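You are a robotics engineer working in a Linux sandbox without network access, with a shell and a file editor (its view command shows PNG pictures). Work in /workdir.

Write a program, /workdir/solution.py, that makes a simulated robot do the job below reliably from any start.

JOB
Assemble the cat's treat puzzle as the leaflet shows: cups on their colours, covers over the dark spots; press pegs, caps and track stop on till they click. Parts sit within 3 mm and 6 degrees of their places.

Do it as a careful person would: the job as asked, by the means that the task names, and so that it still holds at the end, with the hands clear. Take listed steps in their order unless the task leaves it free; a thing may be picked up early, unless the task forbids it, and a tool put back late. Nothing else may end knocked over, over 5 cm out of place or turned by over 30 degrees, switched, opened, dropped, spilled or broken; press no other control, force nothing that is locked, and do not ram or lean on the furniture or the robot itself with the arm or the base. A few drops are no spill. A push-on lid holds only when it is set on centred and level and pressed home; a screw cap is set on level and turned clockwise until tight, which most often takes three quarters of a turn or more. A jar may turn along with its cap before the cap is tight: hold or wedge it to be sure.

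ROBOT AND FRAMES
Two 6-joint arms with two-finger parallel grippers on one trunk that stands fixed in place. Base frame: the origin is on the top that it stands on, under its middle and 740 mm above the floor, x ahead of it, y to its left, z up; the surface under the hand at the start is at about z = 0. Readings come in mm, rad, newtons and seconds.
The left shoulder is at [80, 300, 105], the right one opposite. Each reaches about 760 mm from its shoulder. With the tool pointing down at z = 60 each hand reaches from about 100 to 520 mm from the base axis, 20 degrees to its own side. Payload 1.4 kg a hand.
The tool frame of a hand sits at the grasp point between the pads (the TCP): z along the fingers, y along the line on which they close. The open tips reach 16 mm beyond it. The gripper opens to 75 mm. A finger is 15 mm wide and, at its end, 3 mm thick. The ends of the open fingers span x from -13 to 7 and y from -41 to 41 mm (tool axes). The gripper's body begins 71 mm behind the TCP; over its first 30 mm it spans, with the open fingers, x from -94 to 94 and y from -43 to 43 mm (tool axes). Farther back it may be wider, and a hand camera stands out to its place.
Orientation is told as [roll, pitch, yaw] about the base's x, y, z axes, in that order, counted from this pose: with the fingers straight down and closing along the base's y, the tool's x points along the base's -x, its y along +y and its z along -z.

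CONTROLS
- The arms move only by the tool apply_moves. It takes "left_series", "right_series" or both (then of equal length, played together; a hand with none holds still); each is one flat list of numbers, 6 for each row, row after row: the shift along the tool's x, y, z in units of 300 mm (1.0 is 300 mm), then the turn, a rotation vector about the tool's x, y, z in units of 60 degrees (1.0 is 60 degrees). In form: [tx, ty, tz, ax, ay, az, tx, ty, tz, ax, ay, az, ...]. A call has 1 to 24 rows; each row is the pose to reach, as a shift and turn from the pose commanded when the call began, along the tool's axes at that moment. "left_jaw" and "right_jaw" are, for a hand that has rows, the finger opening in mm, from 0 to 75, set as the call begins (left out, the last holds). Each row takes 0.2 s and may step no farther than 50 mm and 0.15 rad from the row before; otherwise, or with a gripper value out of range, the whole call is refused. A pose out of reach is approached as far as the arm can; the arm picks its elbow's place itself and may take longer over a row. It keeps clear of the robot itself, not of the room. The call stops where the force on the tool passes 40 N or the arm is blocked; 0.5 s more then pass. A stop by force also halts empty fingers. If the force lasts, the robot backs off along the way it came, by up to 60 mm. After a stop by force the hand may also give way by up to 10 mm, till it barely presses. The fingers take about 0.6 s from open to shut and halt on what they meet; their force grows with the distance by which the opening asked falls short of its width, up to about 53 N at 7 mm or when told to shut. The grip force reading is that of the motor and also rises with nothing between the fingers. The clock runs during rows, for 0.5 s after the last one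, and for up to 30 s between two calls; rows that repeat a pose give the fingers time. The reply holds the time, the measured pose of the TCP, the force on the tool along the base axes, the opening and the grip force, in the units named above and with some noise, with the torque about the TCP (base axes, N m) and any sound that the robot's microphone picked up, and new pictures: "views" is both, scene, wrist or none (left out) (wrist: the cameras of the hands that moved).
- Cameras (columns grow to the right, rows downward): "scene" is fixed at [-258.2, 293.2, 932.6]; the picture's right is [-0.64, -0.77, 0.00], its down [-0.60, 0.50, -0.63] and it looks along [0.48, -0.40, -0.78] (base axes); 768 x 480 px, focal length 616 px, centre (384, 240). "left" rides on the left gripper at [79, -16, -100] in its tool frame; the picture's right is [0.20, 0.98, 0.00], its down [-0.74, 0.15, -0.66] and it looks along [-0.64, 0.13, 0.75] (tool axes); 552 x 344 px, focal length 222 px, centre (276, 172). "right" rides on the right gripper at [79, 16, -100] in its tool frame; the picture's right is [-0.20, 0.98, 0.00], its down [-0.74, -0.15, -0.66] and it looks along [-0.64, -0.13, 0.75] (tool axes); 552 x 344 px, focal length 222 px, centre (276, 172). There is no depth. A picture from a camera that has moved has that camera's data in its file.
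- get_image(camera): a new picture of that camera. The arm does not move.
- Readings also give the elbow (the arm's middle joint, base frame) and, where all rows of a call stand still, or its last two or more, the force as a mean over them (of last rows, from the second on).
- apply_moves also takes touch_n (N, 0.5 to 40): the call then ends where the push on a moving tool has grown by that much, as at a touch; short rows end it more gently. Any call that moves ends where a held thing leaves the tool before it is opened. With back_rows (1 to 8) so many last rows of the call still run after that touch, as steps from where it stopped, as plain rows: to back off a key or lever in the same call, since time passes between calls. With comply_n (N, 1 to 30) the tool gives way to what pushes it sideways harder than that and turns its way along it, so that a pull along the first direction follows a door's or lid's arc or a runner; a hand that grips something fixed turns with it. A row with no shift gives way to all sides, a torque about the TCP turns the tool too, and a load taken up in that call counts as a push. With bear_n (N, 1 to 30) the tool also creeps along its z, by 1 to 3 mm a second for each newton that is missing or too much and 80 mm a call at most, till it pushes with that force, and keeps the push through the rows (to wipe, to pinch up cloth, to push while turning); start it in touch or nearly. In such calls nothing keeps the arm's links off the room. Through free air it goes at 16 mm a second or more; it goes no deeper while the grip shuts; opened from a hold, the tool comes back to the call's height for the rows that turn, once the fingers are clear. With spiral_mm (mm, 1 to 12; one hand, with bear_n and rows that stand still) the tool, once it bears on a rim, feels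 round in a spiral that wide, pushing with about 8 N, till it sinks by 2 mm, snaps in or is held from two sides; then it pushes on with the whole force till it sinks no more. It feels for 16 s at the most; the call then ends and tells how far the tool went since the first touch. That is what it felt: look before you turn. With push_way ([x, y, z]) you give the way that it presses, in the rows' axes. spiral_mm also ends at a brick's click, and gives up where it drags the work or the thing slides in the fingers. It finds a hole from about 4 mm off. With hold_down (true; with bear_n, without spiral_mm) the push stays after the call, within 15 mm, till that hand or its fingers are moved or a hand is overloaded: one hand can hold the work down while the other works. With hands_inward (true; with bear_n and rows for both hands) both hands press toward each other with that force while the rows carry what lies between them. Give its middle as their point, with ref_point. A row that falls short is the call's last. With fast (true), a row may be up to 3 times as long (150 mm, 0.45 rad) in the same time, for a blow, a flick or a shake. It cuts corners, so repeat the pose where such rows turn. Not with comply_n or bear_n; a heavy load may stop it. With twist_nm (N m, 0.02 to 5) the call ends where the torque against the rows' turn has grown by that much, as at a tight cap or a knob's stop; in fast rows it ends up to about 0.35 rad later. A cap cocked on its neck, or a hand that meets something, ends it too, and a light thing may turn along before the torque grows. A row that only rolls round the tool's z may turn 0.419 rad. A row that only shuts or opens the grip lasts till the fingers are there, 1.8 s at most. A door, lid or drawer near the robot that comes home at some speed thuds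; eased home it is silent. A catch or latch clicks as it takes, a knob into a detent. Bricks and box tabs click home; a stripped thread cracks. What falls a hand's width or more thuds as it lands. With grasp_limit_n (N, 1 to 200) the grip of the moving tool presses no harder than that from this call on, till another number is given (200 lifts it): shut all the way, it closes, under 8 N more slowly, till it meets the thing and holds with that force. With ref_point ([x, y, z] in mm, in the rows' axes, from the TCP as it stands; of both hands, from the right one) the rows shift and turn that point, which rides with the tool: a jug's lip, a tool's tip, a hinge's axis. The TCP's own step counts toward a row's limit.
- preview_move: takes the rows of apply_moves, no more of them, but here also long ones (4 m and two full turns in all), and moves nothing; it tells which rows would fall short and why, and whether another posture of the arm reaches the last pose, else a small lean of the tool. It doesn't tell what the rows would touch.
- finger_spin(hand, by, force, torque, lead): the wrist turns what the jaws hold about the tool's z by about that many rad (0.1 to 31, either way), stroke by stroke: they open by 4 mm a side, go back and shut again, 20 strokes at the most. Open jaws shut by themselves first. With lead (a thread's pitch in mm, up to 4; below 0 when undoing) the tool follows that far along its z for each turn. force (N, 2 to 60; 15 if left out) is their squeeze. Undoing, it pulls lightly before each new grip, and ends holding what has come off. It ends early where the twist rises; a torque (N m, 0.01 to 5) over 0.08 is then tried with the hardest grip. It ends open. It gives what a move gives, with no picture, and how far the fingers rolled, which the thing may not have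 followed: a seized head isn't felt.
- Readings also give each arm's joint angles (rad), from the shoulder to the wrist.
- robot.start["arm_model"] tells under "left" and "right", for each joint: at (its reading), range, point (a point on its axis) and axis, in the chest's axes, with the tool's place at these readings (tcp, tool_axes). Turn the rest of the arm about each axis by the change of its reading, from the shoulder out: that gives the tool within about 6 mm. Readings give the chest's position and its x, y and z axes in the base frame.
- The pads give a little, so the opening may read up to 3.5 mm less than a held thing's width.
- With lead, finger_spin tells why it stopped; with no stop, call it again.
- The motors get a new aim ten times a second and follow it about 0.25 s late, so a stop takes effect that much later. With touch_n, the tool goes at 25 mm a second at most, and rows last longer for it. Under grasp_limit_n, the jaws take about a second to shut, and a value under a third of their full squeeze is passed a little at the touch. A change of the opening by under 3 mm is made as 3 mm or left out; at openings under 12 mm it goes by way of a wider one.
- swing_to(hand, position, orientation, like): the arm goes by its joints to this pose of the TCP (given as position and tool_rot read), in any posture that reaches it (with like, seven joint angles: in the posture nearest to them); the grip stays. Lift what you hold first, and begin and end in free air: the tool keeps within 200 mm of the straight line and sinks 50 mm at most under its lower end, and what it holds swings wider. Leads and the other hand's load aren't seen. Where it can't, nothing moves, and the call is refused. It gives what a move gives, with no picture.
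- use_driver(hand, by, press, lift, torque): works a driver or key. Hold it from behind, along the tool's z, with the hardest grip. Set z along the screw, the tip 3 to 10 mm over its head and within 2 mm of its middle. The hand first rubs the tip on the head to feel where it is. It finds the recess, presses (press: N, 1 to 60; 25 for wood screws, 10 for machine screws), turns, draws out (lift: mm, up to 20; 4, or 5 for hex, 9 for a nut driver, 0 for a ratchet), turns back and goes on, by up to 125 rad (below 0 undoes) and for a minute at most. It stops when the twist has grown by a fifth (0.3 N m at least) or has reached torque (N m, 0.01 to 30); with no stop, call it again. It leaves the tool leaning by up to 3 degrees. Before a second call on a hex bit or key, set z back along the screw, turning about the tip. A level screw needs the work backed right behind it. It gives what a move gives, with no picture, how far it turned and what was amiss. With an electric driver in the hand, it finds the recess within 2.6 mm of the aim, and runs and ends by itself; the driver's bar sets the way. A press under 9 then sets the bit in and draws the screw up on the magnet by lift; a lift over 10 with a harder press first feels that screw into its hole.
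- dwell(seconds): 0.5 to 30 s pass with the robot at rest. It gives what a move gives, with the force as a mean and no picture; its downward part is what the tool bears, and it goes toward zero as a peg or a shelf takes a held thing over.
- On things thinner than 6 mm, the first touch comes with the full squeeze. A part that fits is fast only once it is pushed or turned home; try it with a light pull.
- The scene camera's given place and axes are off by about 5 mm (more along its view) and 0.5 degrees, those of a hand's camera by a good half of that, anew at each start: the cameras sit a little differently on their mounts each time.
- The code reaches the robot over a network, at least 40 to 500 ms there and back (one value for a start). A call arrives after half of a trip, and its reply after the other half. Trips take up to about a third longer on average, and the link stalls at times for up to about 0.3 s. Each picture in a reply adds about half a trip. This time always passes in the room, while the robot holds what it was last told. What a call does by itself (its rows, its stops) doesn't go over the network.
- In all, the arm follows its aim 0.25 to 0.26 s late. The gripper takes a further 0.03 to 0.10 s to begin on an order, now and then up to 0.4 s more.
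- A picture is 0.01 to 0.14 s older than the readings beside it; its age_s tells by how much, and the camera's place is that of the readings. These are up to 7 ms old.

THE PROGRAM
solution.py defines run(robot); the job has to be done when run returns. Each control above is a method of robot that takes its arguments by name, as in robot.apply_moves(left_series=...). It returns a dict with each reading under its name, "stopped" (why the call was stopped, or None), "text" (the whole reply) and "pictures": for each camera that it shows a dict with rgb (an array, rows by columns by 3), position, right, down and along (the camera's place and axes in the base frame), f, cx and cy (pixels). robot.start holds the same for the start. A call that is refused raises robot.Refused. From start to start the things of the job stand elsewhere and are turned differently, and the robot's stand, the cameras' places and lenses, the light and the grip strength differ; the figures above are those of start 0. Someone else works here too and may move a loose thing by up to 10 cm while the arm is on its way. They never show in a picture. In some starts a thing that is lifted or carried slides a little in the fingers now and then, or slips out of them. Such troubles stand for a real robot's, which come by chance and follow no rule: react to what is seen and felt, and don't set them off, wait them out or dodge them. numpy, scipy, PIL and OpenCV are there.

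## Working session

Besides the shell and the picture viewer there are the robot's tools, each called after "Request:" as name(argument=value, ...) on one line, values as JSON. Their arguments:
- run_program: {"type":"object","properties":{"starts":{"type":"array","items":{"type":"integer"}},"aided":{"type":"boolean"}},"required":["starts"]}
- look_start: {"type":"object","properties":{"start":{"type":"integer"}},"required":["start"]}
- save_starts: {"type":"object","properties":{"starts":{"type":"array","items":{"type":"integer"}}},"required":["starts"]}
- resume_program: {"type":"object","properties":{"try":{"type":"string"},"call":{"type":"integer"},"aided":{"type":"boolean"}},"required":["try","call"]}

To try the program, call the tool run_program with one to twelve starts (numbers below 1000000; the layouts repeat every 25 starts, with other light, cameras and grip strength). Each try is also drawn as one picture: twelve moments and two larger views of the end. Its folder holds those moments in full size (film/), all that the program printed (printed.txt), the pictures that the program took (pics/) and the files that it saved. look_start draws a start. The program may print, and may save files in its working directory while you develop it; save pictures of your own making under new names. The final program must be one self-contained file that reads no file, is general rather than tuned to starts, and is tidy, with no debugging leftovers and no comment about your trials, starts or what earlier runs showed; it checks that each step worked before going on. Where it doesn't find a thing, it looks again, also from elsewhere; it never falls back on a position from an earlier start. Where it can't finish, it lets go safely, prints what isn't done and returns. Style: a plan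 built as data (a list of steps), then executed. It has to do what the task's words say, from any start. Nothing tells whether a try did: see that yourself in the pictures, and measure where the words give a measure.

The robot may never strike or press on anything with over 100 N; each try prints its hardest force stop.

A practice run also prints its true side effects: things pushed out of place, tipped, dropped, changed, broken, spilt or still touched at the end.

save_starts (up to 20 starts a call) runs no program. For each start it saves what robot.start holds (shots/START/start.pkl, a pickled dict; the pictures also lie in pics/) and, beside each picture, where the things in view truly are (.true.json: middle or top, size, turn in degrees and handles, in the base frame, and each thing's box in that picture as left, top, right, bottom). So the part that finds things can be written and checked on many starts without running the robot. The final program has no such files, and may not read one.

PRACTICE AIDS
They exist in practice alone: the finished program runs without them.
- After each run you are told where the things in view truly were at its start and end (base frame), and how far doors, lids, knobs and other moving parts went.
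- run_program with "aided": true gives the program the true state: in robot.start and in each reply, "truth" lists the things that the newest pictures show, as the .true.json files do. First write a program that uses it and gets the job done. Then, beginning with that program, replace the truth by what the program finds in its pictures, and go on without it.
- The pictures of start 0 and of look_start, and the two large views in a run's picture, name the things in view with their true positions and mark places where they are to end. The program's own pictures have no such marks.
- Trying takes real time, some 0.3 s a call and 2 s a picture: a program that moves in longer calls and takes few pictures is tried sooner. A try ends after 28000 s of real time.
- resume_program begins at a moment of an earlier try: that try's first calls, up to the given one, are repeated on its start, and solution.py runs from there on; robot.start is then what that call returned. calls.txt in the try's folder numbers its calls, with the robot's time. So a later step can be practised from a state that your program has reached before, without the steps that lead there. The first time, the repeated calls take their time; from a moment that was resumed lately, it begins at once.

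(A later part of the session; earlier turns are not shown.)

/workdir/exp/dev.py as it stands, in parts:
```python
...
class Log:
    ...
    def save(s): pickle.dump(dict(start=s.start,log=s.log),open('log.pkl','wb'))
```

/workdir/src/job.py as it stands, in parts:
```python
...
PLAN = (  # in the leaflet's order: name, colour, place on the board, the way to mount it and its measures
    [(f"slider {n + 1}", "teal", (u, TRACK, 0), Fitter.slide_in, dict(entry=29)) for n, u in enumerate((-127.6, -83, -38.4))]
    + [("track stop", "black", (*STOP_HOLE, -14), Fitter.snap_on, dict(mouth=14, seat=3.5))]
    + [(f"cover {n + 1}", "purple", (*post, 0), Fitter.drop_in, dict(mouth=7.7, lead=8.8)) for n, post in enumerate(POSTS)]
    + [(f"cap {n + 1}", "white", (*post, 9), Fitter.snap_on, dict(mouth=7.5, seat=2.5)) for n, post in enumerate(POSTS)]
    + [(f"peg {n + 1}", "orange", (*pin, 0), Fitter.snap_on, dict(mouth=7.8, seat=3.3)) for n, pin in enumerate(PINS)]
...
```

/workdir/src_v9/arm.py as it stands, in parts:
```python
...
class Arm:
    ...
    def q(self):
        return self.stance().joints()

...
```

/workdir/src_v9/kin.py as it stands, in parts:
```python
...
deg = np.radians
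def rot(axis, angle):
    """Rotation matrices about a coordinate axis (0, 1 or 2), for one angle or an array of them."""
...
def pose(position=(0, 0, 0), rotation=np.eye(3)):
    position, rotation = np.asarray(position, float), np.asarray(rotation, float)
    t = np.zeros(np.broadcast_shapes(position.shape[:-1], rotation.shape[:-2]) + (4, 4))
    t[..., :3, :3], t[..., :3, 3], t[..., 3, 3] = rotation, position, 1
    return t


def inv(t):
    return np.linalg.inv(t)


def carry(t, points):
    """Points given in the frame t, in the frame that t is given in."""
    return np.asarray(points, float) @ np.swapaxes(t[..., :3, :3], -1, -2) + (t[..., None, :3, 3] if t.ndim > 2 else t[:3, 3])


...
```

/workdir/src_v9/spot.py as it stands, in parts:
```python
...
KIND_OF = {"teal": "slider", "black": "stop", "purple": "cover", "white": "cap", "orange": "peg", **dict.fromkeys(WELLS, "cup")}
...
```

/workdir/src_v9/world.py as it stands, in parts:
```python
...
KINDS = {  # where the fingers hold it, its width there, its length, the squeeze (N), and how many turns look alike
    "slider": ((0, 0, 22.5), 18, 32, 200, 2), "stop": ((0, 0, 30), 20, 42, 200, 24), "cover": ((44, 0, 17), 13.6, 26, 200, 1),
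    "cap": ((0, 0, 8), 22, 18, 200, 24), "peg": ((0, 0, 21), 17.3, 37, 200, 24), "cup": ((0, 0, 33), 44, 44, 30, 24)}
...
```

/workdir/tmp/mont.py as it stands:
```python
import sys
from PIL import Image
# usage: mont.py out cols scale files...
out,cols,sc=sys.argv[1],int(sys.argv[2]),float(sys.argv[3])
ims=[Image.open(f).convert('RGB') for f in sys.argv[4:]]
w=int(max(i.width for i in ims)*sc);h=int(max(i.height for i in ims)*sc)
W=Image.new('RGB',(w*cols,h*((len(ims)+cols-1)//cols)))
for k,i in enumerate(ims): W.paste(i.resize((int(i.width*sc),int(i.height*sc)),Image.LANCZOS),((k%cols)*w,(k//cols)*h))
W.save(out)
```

View /workdir/tmp/a.png

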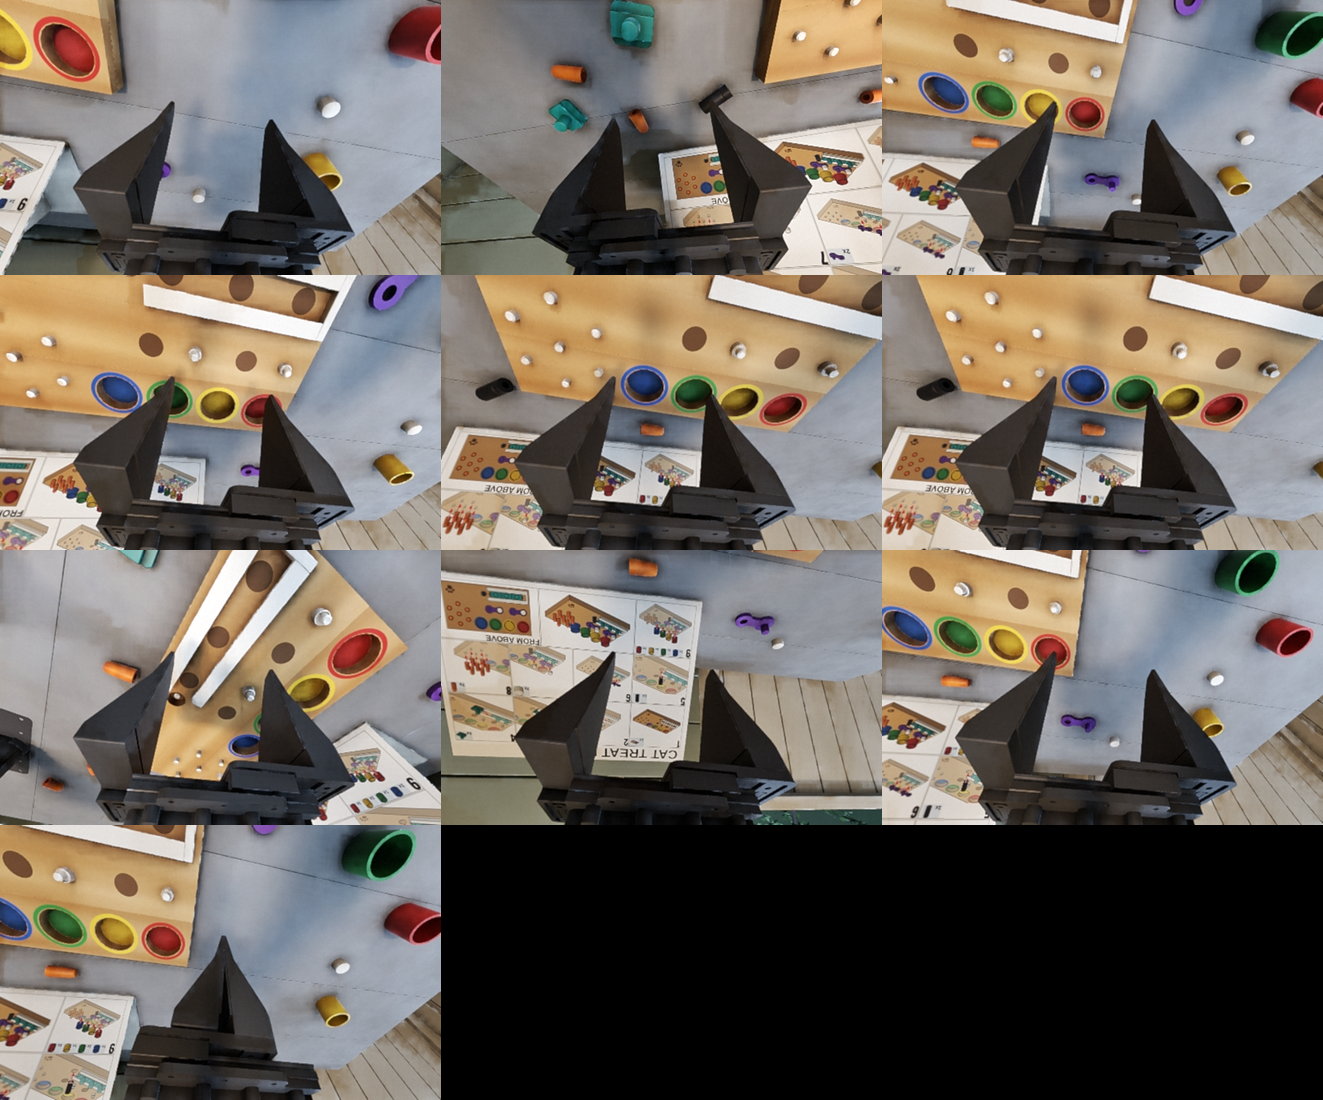

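```bash
cd /workdir/tmp; ls ../runs/00[89]_start10/pics/*.png | tr '\n' ' '; ls -la ../pics ../exp | head -50; python mont.py a.png 4 0.55 $(ls ../runs/00[89]_start10/pics/*t.png | grep -v 000_ | head -16)
```

```text
../runs/008_start10/pics/000_left.png ../runs/008_start10/pics/000_right.png ../runs/008_start10/pics/000_scene.png ../runs/008_start10/pics/007_right.png ../runs/008_start10/pics/010_right.png ../runs/008_start10/pics/014_right.png ../runs/008_start10/pics/017_right.png ../runs/008_start10/pics/022_scene.png ../runs/008_start10/pics/025_right.png ../runs/008_start10/pics/029_right.png ../runs/008_start10/pics/033_right.png ../runs/008_start10/pics/037_right.png ../runs/008_start10/pics/038_scene.png ../runs/008_start10/pics/042_right.png ../runs/008_start10/pics/045_right.png ../runs/008_start10/pics/049_right.png ../runs/008_start10/pics/053_right.png ../runs/009_start10/pics/000_left.png ../runs/009_start10/pics/000_right.png ../runs/009_start10/pics/000_scene.png ../runs/009_start10/pics/007_right.png ../runs/009_start10/pics/010_right.png ../runs/009_start10/pics/014_right.png ../runs/009_start10/pics/017_right.png ../runs/009_start10/pics/021_right.png ../exp:
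total 36
drwxr-xr-x  3 agent agent 4096 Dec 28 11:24 .
drwxr-xr-x 18 agent agent 4096 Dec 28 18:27 ..
drwxr-xr-x  2 agent agent 4096 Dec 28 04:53 __pycache__
-rw-r--r--  1 agent agent 2862 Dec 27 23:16 base.py
-rw-r--r--  1 agent agent  717 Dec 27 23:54 dev.py
-rw-r--r--  1 agent agent 7310 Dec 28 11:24 ex.py
-rw-r--r--  1 agent agent 3984 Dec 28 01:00 ex2.py
-rw-r--r--  1 agent agent 3021 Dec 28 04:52 probe.py

../pics:
total 8
drwxr-xr-x  2 agent agent 4096 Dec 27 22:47 .
drwxr-xr-x 18 agent agent 4096 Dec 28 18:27 ..
```

View /workdir/tmp/a.png

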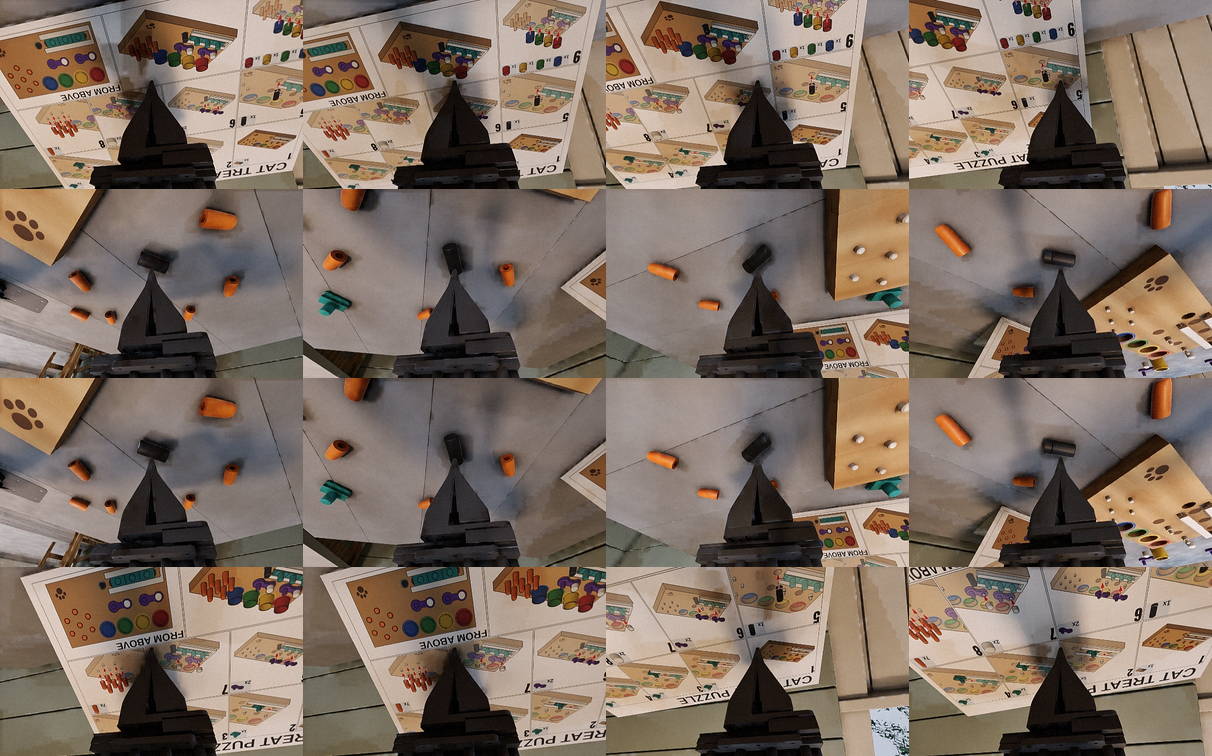

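```bash
cd /workdir/tmp; python - <<'E'
import cv2,numpy as np
im=cv2.imread('/workdir/runs/009_start10/pics/007_right.png'); hsv=cv2.cvtColor(cv2.GaussianBlur(im,(0,0),.6),cv2.COLOR_BGR2HSV)
big=cv2.resize(im[0:160,60:330],None,fx=4,fy=4,interpolation=cv2.INTER_CUBIC)
# homography from the printed board's corners
m=((hsv[...,0]>7)&(hsv[...,0]<20)&(hsv[...,1]>130)).astype(np.uint8); m[165:]=0; m[:,320:]=0
n,l,st,_=cv2.connectedComponentsWithStats(m); k=1+st[1:,4].argmax(); c=cv2.convexHull(np.argwhere(l==k)[:,::-1].astype(np.int32)); q=cv2.approxPolyDP(c,8,True)[:,0]; print(q)
cv2.imwrite('b.png',big[::-1,::-1])
if len(q)==4:
    s=q.sum(1); d=q[:,0]-q[:,1]; src=np.float32([q[s.argmax()],q[d.argmin()],q[s.argmin()],q[d.argmax()]])
    dst=np.float32([(-180,100),(180,100),(180,-100),(-180,-100)]); z=3; P=lambda u,v:(int((u+190)*z),int((110-v)*z))
    H=cv2.getPerspectiveTransform(src,np.float32([P(*p) for p in dst])); o=cv2.warpPerspective(im,H,(380*z,220*z),flags=cv2.INTER_CUBIC); o=np.clip(o*1.4,0,255).astype(np.uint8)
    for u in(-127.6,-83,-38.4,10.5): cv2.drawMarker(o,P(u,-64),(255,0,255),cv2.MARKER_CROSS,14,1)
    for u in(-146,-86,-26,34): cv2.drawMarker(o,P(u,64),(255,0,255),cv2.MARKER_CROSS,14,1)
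    for u in(-150,-106,-50,-6): cv2.drawMarker(o,P(u,0),(0,255,255),cv2.MARKER_CROSS,14,1)
    cv2.imwrite('b.png',o)
E
```

```text
[[313 109]
 [131 145]
 [ 84  33]
 [208   0]
 [297   0]]
```

View /workdir/tmp/b.png

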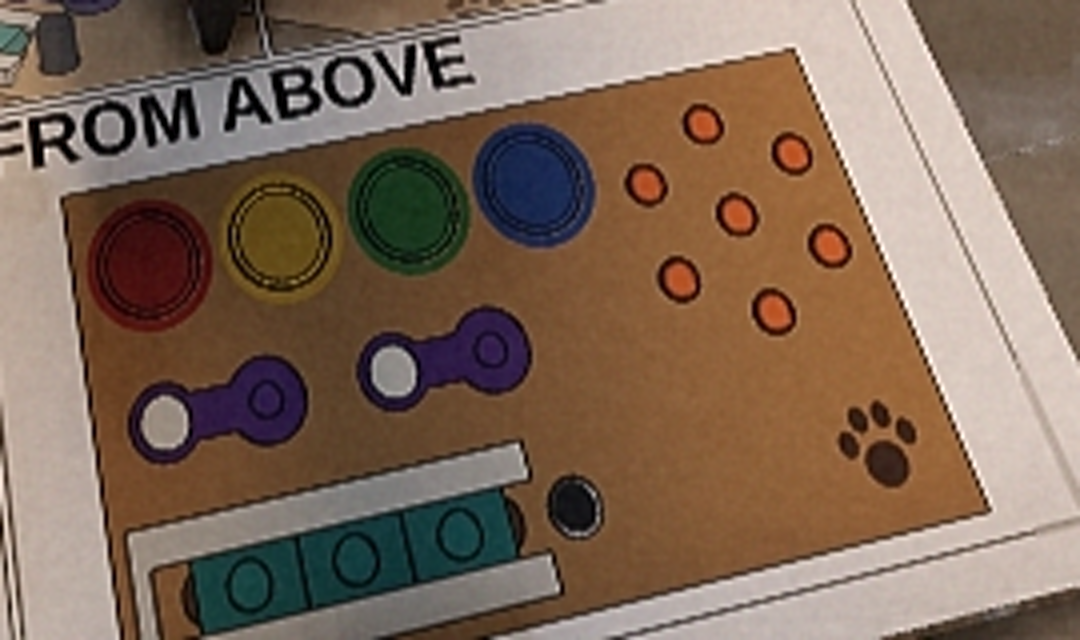

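```bash
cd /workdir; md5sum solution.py
```

```text
3c986f8592d9628bf83d79fde9a7346c  solution.py
```

Request:
run_program(starts=[64,65,66,67,68,69])

```text
start 64: the program ran to its end; ended at 1202 s after 581 calls; force stops 0; side effects: none; picture: runs/042_start64/film.png
truly, at the start (base frame, mm): puzzle board middle [325.0, 100.0, 23.0], turned -90.0 degrees; red treat cup middle [339.0, 509.0, 22.0], turned 172.0 degrees; yellow treat cup middle [90.0, 136.0, 22.0], turned -100.0 degrees; green treat cup middle [314.0, 396.0, 22.0], turned -24.0 degrees; blue treat cup middle [230.0, 610.0, 22.0], turned -72.0 degrees; teal slider middle [490.0, 124.0, 16.0], turned 48.0 degrees; teal slider middle [155.0, -12.0, 16.0], turned 174.0 degrees; teal slider middle [248.0, -231.0, 16.0], turned 30.0 degrees; swivel cover middle [550.0, 507.0, 13.0], turned -174.0 degrees; swivel cover middle [160.0, 321.0, 13.0], turned -161.0 degrees; track stop middle [467.0, -109.0, 10.0], turned -106.0 degrees; pivot cap middle [246.0, 407.0, 9.0], turned 153.0 degrees; orange peg middle [394.0, -137.0, 8.0], turned 22.0 degrees; orange peg middle [265.0, -160.0, 8.0], turned 83.0 degrees; orange peg middle [236.0, -348.0, 8.0], turned 52.0 degrees; orange peg middle [118.0, -226.0, 8.0], turned 122.0 degrees
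truly, at the end (base frame, mm): puzzle board middle [325.0, 100.0, 23.0], turned -90.0 degrees; red treat cup middle [390.0, 247.0, 38.0], turned 92.0 degrees; yellow treat cup middle [390.0, 186.0, 38.0], turned -127.0 degrees; green treat cup middle [389.0, 127.0, 38.0], turned -160.0 degrees; blue treat cup middle [389.0, 66.0, 38.0], turned 4.0 degrees; teal slider middle [262.0, 228.0, 46.0], turned -89.0 degrees; teal slider middle [262.0, 184.0, 46.0], turned 90.0 degrees; teal slider middle [262.0, 138.0, 46.0], turned 90.0 degrees; swivel cover middle [326.0, 127.0, 43.0], turned -90.0 degrees; swivel cover middle [325.0, 227.0, 43.0], turned -90.0 degrees; track stop middle [261.0, 90.0, 37.0], turned 172.0 degrees; pivot cap middle [325.0, 250.0, 48.0], turned -71.0 degrees; pivot cap middle [325.0, 150.0, 48.0], turned -4.0 degrees; orange peg middle [357.0, -22.0, 49.0], turned -39.0 degrees; orange peg middle [379.0, -58.0, 49.0], turned 131.0 degrees; orange peg middle [336.0, 15.0, 49.0], turned 134.0 degrees
peg 4: the table is not where it should be
the puzzle is assembled

start 65: the program ran to its end; ended at 1327 s after 610 calls; force stops 3, the hardest at 40 N; side effects: none; picture: runs/042_start65/film.png
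truly, at the start (base frame, mm): puzzle board middle [324.0, 195.0, 23.0], turned -84.0 degrees; red treat cup middle [597.0, 444.0, 22.0], turned 150.0 degrees; yellow treat cup middle [85.0, 507.0, 22.0], turned -39.0 degrees; green treat cup middle [192.0, 443.0, 22.0], turned -99.0 degrees; blue treat cup middle [141.0, 631.0, 22.0], turned 146.0 degrees; teal slider middle [558.0, -244.0, 16.0], turned -176.0 degrees; teal slider middle [97.0, -50.0, 16.0], turned -123.0 degrees; teal slider middle [317.0, -97.0, 16.0], turned 143.0 degrees; swivel cover middle [483.0, 519.0, 13.0], turned 72.0 degrees; swivel cover middle [338.0, 536.0, 13.0], turned -163.0 degrees; track stop middle [412.0, -230.0, 10.0], turned -103.0 degrees; pivot cap middle [382.0, 439.0, 9.0], turned -4.0 degrees; pivot cap middle [232.0, 676.0, 9.0], turned -31.0 degrees; orange peg middle [83.0, -133.0, 8.0], turned 150.0 degrees; orange peg middle [325.0, -173.0, 8.0], turned -37.0 degrees; orange peg middle [232.0, -50.0, 8.0], turned 71.0 degrees
truly, at the end (base frame, mm): puzzle board middle [324.0, 195.0, 23.0], turned -84.0 degrees; red treat cup middle [372.0, 348.0, 38.0], turned 45.0 degrees; yellow treat cup middle [378.0, 288.0, 38.0], turned -123.0 degrees; green treat cup middle [385.0, 228.0, 38.0], turned 175.0 degrees; blue treat cup middle [391.0, 169.0, 38.0], turned 62.0 degrees; teal slider middle [256.0, 226.0, 46.0], turned -83.0 degrees; teal slider middle [252.0, 271.0, 46.0], turned -83.0 degrees; teal slider middle [247.0, 315.0, 46.0], turned -83.0 degrees; swivel cover middle [321.0, 222.0, 43.0], turned -83.0 degrees; swivel cover middle [310.0, 321.0, 43.0], turned -84.0 degrees; track stop middle [261.0, 178.0, 37.0], turned 20.0 degrees; pivot cap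 middle [307.0, 344.0, 48.0], turned -88.0 degrees; pivot cap middle [318.0, 245.0, 48.0], turned -115.0 degrees; orange peg middle [394.0, 44.0, 49.0], turned -139.0 degrees; orange peg middle [353.0, 39.0, 49.0], turned -159.0 degrees; orange peg middle [344.0, 111.0, 49.0], turned 52.0 degrees
peg 3: the part has shifted in the fingers
the puzzle is assembled

start 66: the program ran to its end; ended at 1187 s after 550 calls; force stops 0; side effects: none; picture: runs/042_start66/film.png
truly, at the start (base frame, mm): puzzle board middle [326.0, -149.0, 23.0], turned -88.0 degrees; red treat cup middle [309.0, 211.0, 22.0], turned 61.0 degrees; yellow treat cup middle [415.0, 212.0, 22.0], turned 120.0 degrees; green treat cup middle [136.0, 68.0, 22.0], turned -175.0 degrees; blue treat cup middle [135.0, -171.0, 22.0], turned 143.0 degrees; teal slider middle [209.0, -639.0, 16.0], turned -27.0 degrees; teal slider middle [262.0, -498.0, 16.0], turned 23.0 degrees; swivel cover middle [543.0, 144.0, 13.0], turned 172.0 degrees; swivel cover middle [232.0, 124.0, 13.0], turned 143.0 degrees; track stop middle [192.0, -487.0, 10.0], turned 66.0 degrees; pivot cap middle [257.0, 302.0, 9.0], turned 91.0 degrees; pivot cap middle [85.0, -79.0, 9.0], turned 100.0 degrees; orange peg middle [381.0, -526.0, 8.0], turned -126.0 degrees; orange peg middle [372.0, -588.0, 8.0], turned -91.0 degrees; orange peg middle [307.0, -577.0, 8.0], turned 143.0 degrees; orange peg middle [470.0, -314.0, 8.0], turned -94.0 degrees
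truly, at the end (base frame, mm): puzzle board middle [325.0, -149.0, 23.0], turned -88.0 degrees; red treat cup middle [383.0, 0.0, 38.0], turned 125.0 degrees; yellow treat cup middle [386.0, -60.0, 38.0], turned 77.0 degrees; green treat cup middle [389.0, -120.0, 38.0], turned 115.0 degrees; blue treat cup middle [391.0, -180.0, 38.0], turned 56.0 degrees; teal slider middle [260.0, -114.0, 46.0], turned -88.0 degrees; teal slider middle [258.0, -68.0, 46.0], turned 92.0 degrees; swivel cover middle [325.0, -122.0, 43.0], turned -88.0 degrees; swivel cover middle [320.0, -22.0, 43.0], turned -87.0 degrees; track stop middle [262.0, -162.0, 37.0], turned -87.0 degrees; pivot cap middle [323.0, -99.0, 48.0], turned -11.0 degrees; orange peg middle [340.0, -234.0, 49.0], turned 125.0 degrees; orange peg middle [343.0, -307.0, 49.0], turned -55.0 degrees; orange peg middle [321.0, -271.0, 49.0], turned -97.0 degrees; orange peg middle [385.0, -305.0, 49.0], turned 106.0 degrees; orange peg middle [362.0, -269.0, 49.0], turned 101.0 degrees
the puzzle is assembled

start 67: the program ran to its end; ended at 1295 s after 650 calls; force stops 0; side effects: none; picture: runs/042_start67/film.png
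truly, at the start (base frame, mm): puzzle board middle [325.0, -200.0, 23.0], turned -90.0 degrees; red treat cup middle [105.0, 33.0, 22.0], turned -1.0 degrees; yellow treat cup middle [386.0, 138.0, 22.0], turned -134.0 degrees; green treat cup middle [313.0, 304.0, 22.0], turned 36.0 degrees; teal slider middle [254.0, -693.0, 16.0], turned 39.0 degrees; teal slider middle [139.0, -431.0, 16.0], turned -143.0 degrees; teal slider middle [415.0, -558.0, 16.0], turned -67.0 degrees; swivel cover middle [166.0, 219.0, 13.0], turned 71.0 degrees; swivel cover middle [564.0, 146.0, 13.0], turned 61.0 degrees; track stop middle [337.0, -460.0, 10.0], turned 157.0 degrees; pivot cap middle [468.0, 36.0, 9.0], turned 63.0 degrees; pivot cap middle [231.0, 163.0, 9.0], turned -63.0 degrees; orange peg middle [465.0, -428.0, 8.0], turned -4.0 degrees; orange peg middle [477.0, -221.0, 8.0], turned 1.0 degrees; orange peg middle [515.0, -633.0, 8.0], turned 58.0 degrees; orange peg middle [508.0, -526.0, 8.0], turned 26.0 degrees
truly, at the end (base frame, mm): puzzle board middle [325.0, -200.0, 23.0], turned -90.0 degrees; red treat cup middle [388.0, -55.0, 38.0], turned -135.0 degrees; yellow treat cup middle [389.0, -113.0, 38.0], turned -151.0 degrees; green treat cup middle [389.0, -174.0, 38.0], turned -115.0 degrees; blue treat cup middle [389.0, -234.0, 38.0], turned 61.0 degrees; teal slider middle [262.0, -161.0, 46.0], turned 90.0 degrees; teal slider middle [261.0, -72.0, 46.0], turned -90.0 degrees; teal slider middle [261.0, -117.0, 46.0], turned 90.0 degrees; swivel cover middle [325.0, -74.0, 43.0], turned -90.0 degrees; swivel cover middle [325.0, -173.0, 43.0], turned -90.0 degrees; track stop middle [261.0, -210.0, 37.0], turned -99.0 degrees; pivot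 cap middle [325.0, -50.0, 48.0], turned 47.0 degrees; pivot cap middle [325.0, -150.0, 48.0], turned -93.0 degrees; orange peg middle [378.0, -358.0, 49.0], turned 77.0 degrees; orange peg middle [357.0, -322.0, 49.0], turned 81.0 degrees; orange peg middle [336.0, -358.0, 49.0], turned 80.0 degrees
slider 3: the part slipped out
slider 3: the part slipped out
peg 4: the part has shifted in the fingers
the puzzle is assembled

start 68: the program ran to its end; ended at 1198 s after 613 calls; force stops 0; side effects: none; picture: runs/042_start68/film.png
truly, at the start (base frame, mm): puzzle board middle [325.0, -299.0, 23.0], turned -88.0 degrees; red treat cup middle [70.0, 78.0, 22.0], turned -42.0 degrees; yellow treat cup middle [276.0, -9.0, 22.0], turned -25.0 degrees; green treat cup middle [508.0, -37.0, 22.0], turned -92.0 degrees; blue treat cup middle [177.0, 70.0, 22.0], turned -58.0 degrees; teal slider middle [359.0, -574.0, 16.0], turned -155.0 degrees; teal slider middle [316.0, -757.0, 16.0], turned 89.0 degrees; teal slider middle [125.0, -564.0, 16.0], turned -30.0 degrees; swivel cover middle [446.0, 36.0, 13.0], turned 18.0 degrees; swivel cover middle [78.0, -106.0, 13.0], turned -104.0 degrees; track stop middle [479.0, -262.0, 10.0], turned -50.0 degrees; pivot cap middle [469.0, 104.0, 9.0], turned -118.0 degrees; pivot cap middle [443.0, 189.0, 9.0], turned 108.0 degrees; orange peg middle [396.0, -725.0, 8.0], turned 69.0 degrees; orange peg middle [276.0, -512.0, 8.0], turned 10.0 degrees; orange peg middle [362.0, -654.0, 8.0], turned -85.0 degrees
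truly, at the end (base frame, mm): puzzle board middle [325.0, -298.0, 23.0], turned -88.0 degrees; red treat cup middle [383.0, -149.0, 38.0], turned 48.0 degrees; yellow treat cup middle [385.0, -209.0, 38.0], turned -108.0 degrees; green treat cup middle [388.0, -269.0, 38.0], turned -91.0 degrees; teal slider middle [255.0, -173.0, 46.0], turned -88.0 degrees; teal slider middle [259.0, -263.0, 46.0], turned -87.0 degrees; teal slider middle [257.0, -217.0, 46.0], turned 92.0 degrees; swivel cover middle [323.0, -271.0, 43.0], turned -88.0 degrees; swivel cover middle [319.0, -171.0, 43.0], turned -88.0 degrees; pivot cap middle [318.0, -148.0, 48.0], turned -133.0 degrees; pivot cap middle [322.0, -248.0, 48.0], turned -56.0 degrees; orange peg middle [362.0, -419.0, 49.0], turned 105.0 degrees; orange peg middle [404.0, -417.0, 49.0], turned -144.0 degrees; orange peg middle [320.0, -421.0, 49.0], turned 47.0 degrees; orange peg middle [342.0, -456.0, 49.0], turned -117.0 degrees; orange peg middle [384.0, -454.0, 49.0], turned 116.0 degrees
slider 3: the part is still off its place
cap 2: the part has shifted in the fingers
cap 2: the part has shifted in the fingers
red cup: the part has shifted in the fingers
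the puzzle is assembled

start 69: the program ran to its end; ended at 1182 s after 568 calls; force stops 0; side effects: none; picture: runs/042_start69/film.png
truly, at the start (base frame, mm): puzzle board middle [190.0, -14.0, 23.0], turned 100.0 degrees; red treat cup middle [329.0, 274.0, 22.0], turned 93.0 degrees; yellow treat cup middle [204.0, 258.0, 22.0], turned -13.0 degrees; green treat cup middle [572.0, 318.0, 22.0], turned 129.0 degrees; blue treat cup middle [483.0, 315.0, 22.0], turned 53.0 degrees; teal slider middle [369.0, 112.0, 16.0], turned -130.0 degrees; teal slider middle [414.0, -363.0, 16.0], turned -178.0 degrees; swivel cover middle [313.0, 369.0, 13.0], turned 173.0 degrees; swivel cover middle [465.0, 464.0, 13.0], turned 139.0 degrees; track stop middle [390.0, -436.0, 10.0], turned 173.0 degrees; pivot cap middle [360.0, 185.0, 9.0], turned -19.0 degrees; orange peg middle [443.0, -118.0, 8.0], turned 5.0 degrees; orange peg middle [297.0, -362.0, 8.0], turned -11.0 degrees; orange peg middle [399.0, -51.0, 8.0], turned -31.0 degrees; orange peg middle [476.0, -468.0, 8.0], turned -162.0 degrees; orange peg middle [267.0, -253.0, 8.0], turned -18.0 degrees
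truly, at the end (base frame, mm): puzzle board middle [190.0, -14.0, 23.0], turned 100.0 degrees; red treat cup middle [153.0, -170.0, 38.0], turned 76.0 degrees; yellow treat cup middle [142.0, -110.0, 38.0], turned 13.0 degrees; green treat cup middle [131.0, -52.0, 38.0], turned 48.0 degrees; blue treat cup middle [122.0, 7.0, 38.0], turned 67.0 degrees; teal slider middle [275.0, -128.0, 46.0], turned 100.0 degrees; teal slider middle [268.0, -84.0, 46.0], turned 100.0 degrees; teal slider middle [259.0, -41.0, 46.0], turned -80.0 degrees; swivel cover middle [195.0, -41.0, 43.0], turned 101.0 degrees; track stop middle [251.0, 8.0, 37.0], turned -55.0 degrees; pivot cap middle [199.0, -63.0, 48.0], turned 20.0 degrees; orange peg middle [95.0, 93.0, 49.0], turned -55.0 degrees; orange peg middle [123.0, 61.0, 49.0], turned 142.0 degrees; orange peg middle [110.0, 132.0, 49.0], turned -13.0 degrees; orange peg middle [151.0, 140.0, 49.0], turned 56.0 degrees; orange peg middle [137.0, 100.0, 49.0], turned 118.0 degrees
slider 3: the part is not to be had where it was thought to be
the puzzle is assembled
```

```bash
cd /workdir/tmp; cat ../runs/042_start68/printed.txt | head; cat > meas.py <<'E'
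import sys; sys.path.insert(0,'/workdir/src')
from job import *
# start: board x,y,yaw ; then kind,x,y,z,yaw
D={58:"304 277 -91|cup 371 423 38|cup 369 362 38|cup 369 302 38|cup 368 242 38|slider 242 405 46 -91|slider 241 360 46 -90|slider 240 315 46 90|cover 304 304 43 -91|cover 306 404 43 -91|stop 240 267 37|cap 305 327 48|cap 306 427 48|peg 335 154 49|peg 357 190 49|peg 314 191 49",
59:"285 -73 -90|cup 349 73 38|cup 349 13 38|cup 349 -48 38|cup 349 -108 38|slider 221 12 46 89|slider 222 -33 46 -91|slider 221 55 46 -91|cover 285 -46 43 -90|cover 285 53 43 -91|stop 221 -83 37|cap 285 -23 48|cap 286 77 48|peg 296 -159 49|peg 316 -195 49|peg 295 -232 49",
60:"325 -200 -90|cup 389 -53 38|cup 389 -114 38|cup 389 -175 38|cup 388 -234 38|slider 261 -117 46 -89|slider 260 -73 46 -90|slider 260 -161 46 90|cover 325 -172 43 -90|cover 325 -73 43 -90|stop 261 -210 37|cap 325 -150 48|cap 325 -50 48|peg 336 -358 49|peg 315 -322 49|peg 399 -322 49",
61:"325 200 -90|cup 389 345 38|cup 390 287 38|cup 388 227 38|cup 390 166 38|slider 262 328 46 90|slider 261 238 46 90|slider 261 283 46 -88|cover 324 227 43 -90|cover 325 328 43 -90|stop 261 190 37|cap 325 350 48|cap 325 250 48|peg 315 78 49|peg 336 114 49|peg 378 42 49",
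62:"337 -207 88|cup 266 -350 38|cup 270 -291 38|cup 271 -230 38|cup 274 -170 38|slider 396 -338 46 88|slider 398 -248 46 88|slider 398 -293 46 -92|cover 336 -233 43 87|cover 331 -333 43 88|stop 401 -199 37|cap 335 -257 48|cap 331 -357 48|peg 291 -46 49|peg 288 -119 49|peg 268 -82 49",
63:"286 -167 -89|cup 349 -20 38|cup 349 -81 38|cup 349 -140 38|cup 350 -200 38|slider 222 -130 46 91|slider 220 -40 46 -89|slider 221 -86 46 91|cover 286 -140 43 -89|cover 286 -41 43 -89|stop 222 -179 37|cap 285 -17 48|cap 285 -117 48|peg 340 -253 49|peg 361 -289 49|peg 298 -253 49",
64:"325 100 -90|cup 390 247 38|cup 390 186 38|cup 389 127 38|cup 389 66 38|slider 262 228 46 -89|slider 262 184 46 90|slider 262 138 46 90|cover 326 127 43 -90|cover 325 227 43 -90|stop 261 90 37|cap 325 250 48|cap 325 150 48|peg 357 -22 49|peg 379 -58 49|peg 336 15 49",
65:"324 195 -84|cup 372 348 38|cup 378 288 38|cup 385 228 38|cup 391 169 38|slider 256 226 46 -83|slider 252 271 46 -83|slider 247 315 46 -83|cover 321 222 43 -83|cover 310 321 43 -84|stop 261 178 37|cap 307 344 48|cap 318 245 48|peg 394 44 49|peg 353 39 49|peg 344 111 49",
66:"325 -149 -88|cup 383 0 38|cup 386 -60 38|cup 389 -120 38|cup 391 -180 38|slider 260 -114 46 -88|slider 258 -68 46 92|cover 325 -122 43 -88|cover 320 -22 43 -87|stop 262 -162 37|cap 323 -99 48|peg 340 -234 49|peg 343 -307 49|peg 321 -271 49|peg 385 -305 49|peg 362 -269 49",
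67:"325 -200 -90|cup 388 -55 38|cup 389 -113 38|cup 389 -174 38|cup 389 -234 38|slider 262 -161 46 90|slider 261 -72 46 -90|slider 261 -117 46 90|cover 325 -74 43 -90|cover 325 -173 43 -90|stop 261 -210 37|cap 325 -50 48|cap 325 -150 48|peg 378 -358 49|peg 357 -322 49|peg 336 -358 49",
68:"325 -298 -88|cup 383 -149 38|cup 385 -209 38|cup 388 -269 38|slider 255 -173 46 -88|slider 259 -263 46 -87|slider 257 -217 46 92|cover 323 -271 43 -88|cover 319 -171 43 -88|cap 318 -148 48|cap 322 -248 48|peg 362 -419 49|peg 404 -417 49|peg 320 -421 49|peg 342 -456 49|peg 384 -454 49",
69:"190 -14 100|cup 153 -170 38|cup 142 -110 38|cup 131 -52 38|cup 122 7 38|slider 275 -128 46 100|slider 268 -84 46 100|slider 259 -41 46 -80|cover 195 -41 43 101|stop 251 8 37|cap 199 -63 48|peg 95 93 49|peg 123 61 49|peg 110 132 49|peg 151 140 49|peg 137 100 49"}
G={}
for name,col,place,_,_ in PLAN:
    k=KIND_OF[col]; G.setdefault(k,[]).append(np.add(place,(23*(k=='cover'),0,KINDS[k][2]/2)))
for s,d in D.items():
    b,*P=d.split('|'); x,y,w=map(float,b.split()); B=pose((x,y,30),rot(2,deg(w))); E={}; A=0
    for p in P:
        k,*v=p.split(); v=list(map(float,v)); e=min((carry(inv(B),v[:3])-g for g in G[k]),key=np.linalg.norm); E.setdefault(k,[]).append(e)
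        if len(v)>3: A=max(A,abs((v[3]-w+90)%180-90))
    print(s,' '.join('%s %.1f'%(k,max(map(np.linalg.norm,e))) for k,e in E.items()),'| turn',A,'| slider u',[round(float(e[0]),1) for e in E['slider']])
E
python meas.py; python - <<'E'
import glob
from PIL import Image,ImageDraw
R=sorted(glob.glob('/workdir/runs/042_*')); W=Image.new('RGB',(552*3,344*2+345*2))
for k,r in enumerate(R):
    f=sorted((f for f in glob.glob(r+'/pics/*t.png')),key=lambda f:int(f.split('/')[-1].split('_')[0]))[-1]
    im=Image.open(f).convert('RGB').rotate(180); ImageDraw.Draw(im).text((4,4),r.split('/')[-1],fill=(255,255,0)); W.paste(im,(k%3*552,k//3*689))
    W.paste(Image.open(sorted(glob.glob(r+'/film/*.png'))[-1]).resize((552,345)),(k%3*552,k//3*689+344))
W.save('/workdir/tmp/a.png')
E
```

```text
slider 3: the part is still off its place
cap 2: the part has shifted in the fingers
cap 2: the part has shifted in the fingers
red cup: the part has shifted in the fingers
the puzzle is assembled
58 cup 1.2 slider 1.7 cover 0.5 stop 0.6 cap 0.6 peg 1.6 | turn 1.0 | slider u [0.7, 1.1, 1.5]
59 cup 1.0 slider 2.0 cover 1.0 stop 0.5 cap 1.0 peg 1.3 | turn 1.0 | slider u [-2.0, -1.6, -0.4]
60 cup 1.0 slider 1.2 cover 1.0 stop 0.5 cap 0.0 peg 0.6 | turn 1.0 | slider u [-0.0, 0.6, -0.6]
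61 cup 1.4 slider 1.1 cover 1.0 stop 0.5 cap 0.0 peg 0.6 | turn 2.0 | slider u [-0.4, 0.4, -0.0]
62 cup 2.1 slider 1.7 cover 1.8 stop 0.4 cap 0.8 peg 1.8 | turn 1.0 | slider u [-1.3, -0.4, -0.8]
63 cup 1.6 slider 1.0 cover 2.4 stop 0.4 cap 1.6 peg 1.8 | turn 0 | slider u [0.3, -0.5, 0.9]
64 cup 1.4 slider 1.4 cover 1.0 stop 0.5 cap 0.0 peg 1.2 | turn 1.0 | slider u [-0.4, -1.0, 0.4]
65 cup 1.2 slider 0.6 cover 0.8 stop 0.5 cap 1.3 peg 1.6 | turn 1.0 | slider u [0.5, -0.1, 0.2]
66 cup 1.2 slider 1.2 cover 0.9 stop 0.7 cap 0.3 peg 1.8 | turn 1.0 | slider u [1.2, -0.3]
67 cup 1.4 slider 1.2 cover 1.0 stop 0.5 cap 0.0 peg 0.6 | turn 0 | slider u [-0.6, -0.4, -0.0]
68 cup 1.3 slider 1.6 cover 1.6 cap 1.8 peg 1.1 | turn 1.0 | slider u [0.2, 1.1, -0.3]
69 cup 1.7 slider 0.8 cover 0.5 stop 0.6 cap 0.4 peg 1.1 | turn 1.0 | slider u [0.6, 0.5, -0.2]
```

View /workdir/tmp/a.png

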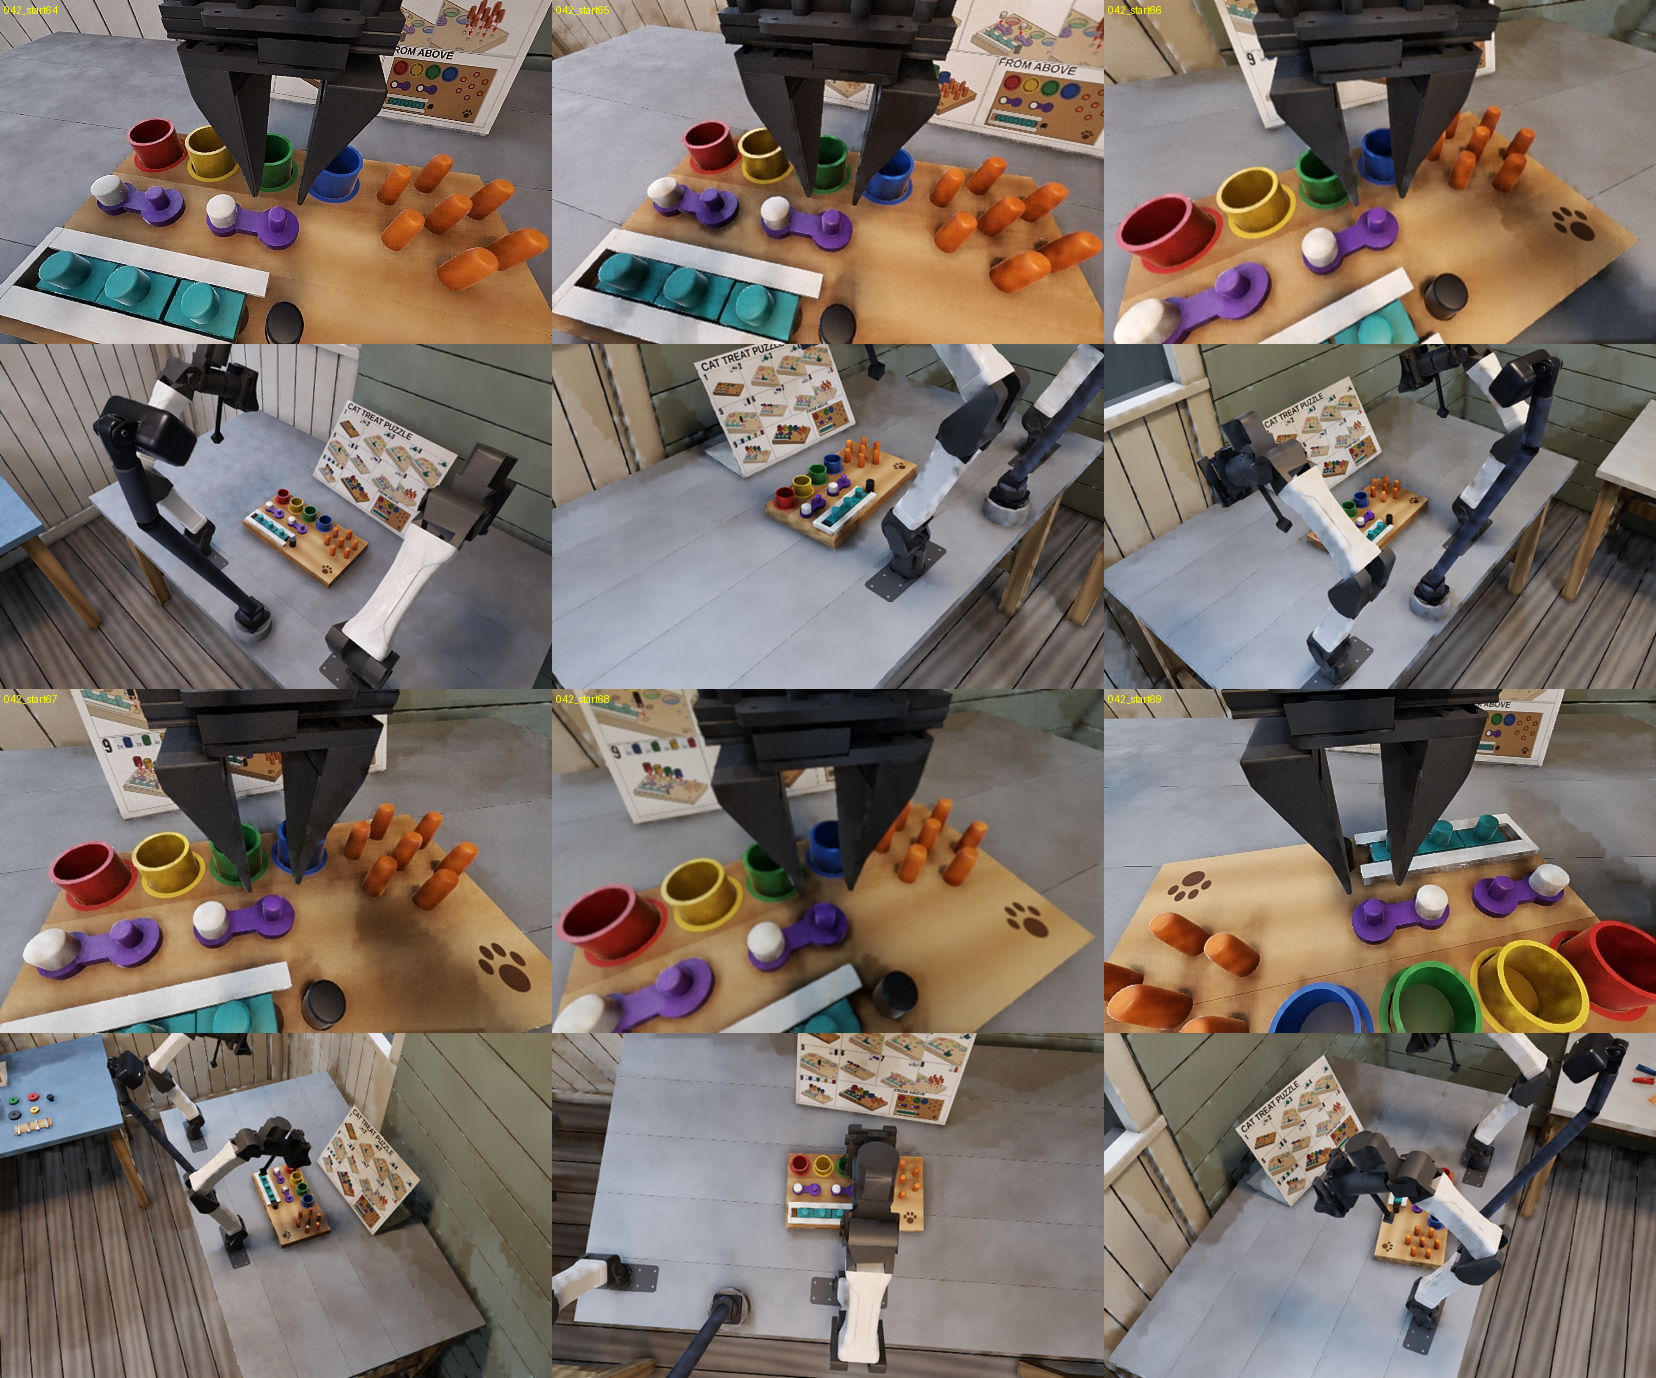

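```bash
cd /workdir; md5sum solution.py
```

```text
3c986f8592d9628bf83d79fde9a7346c  solution.py
```

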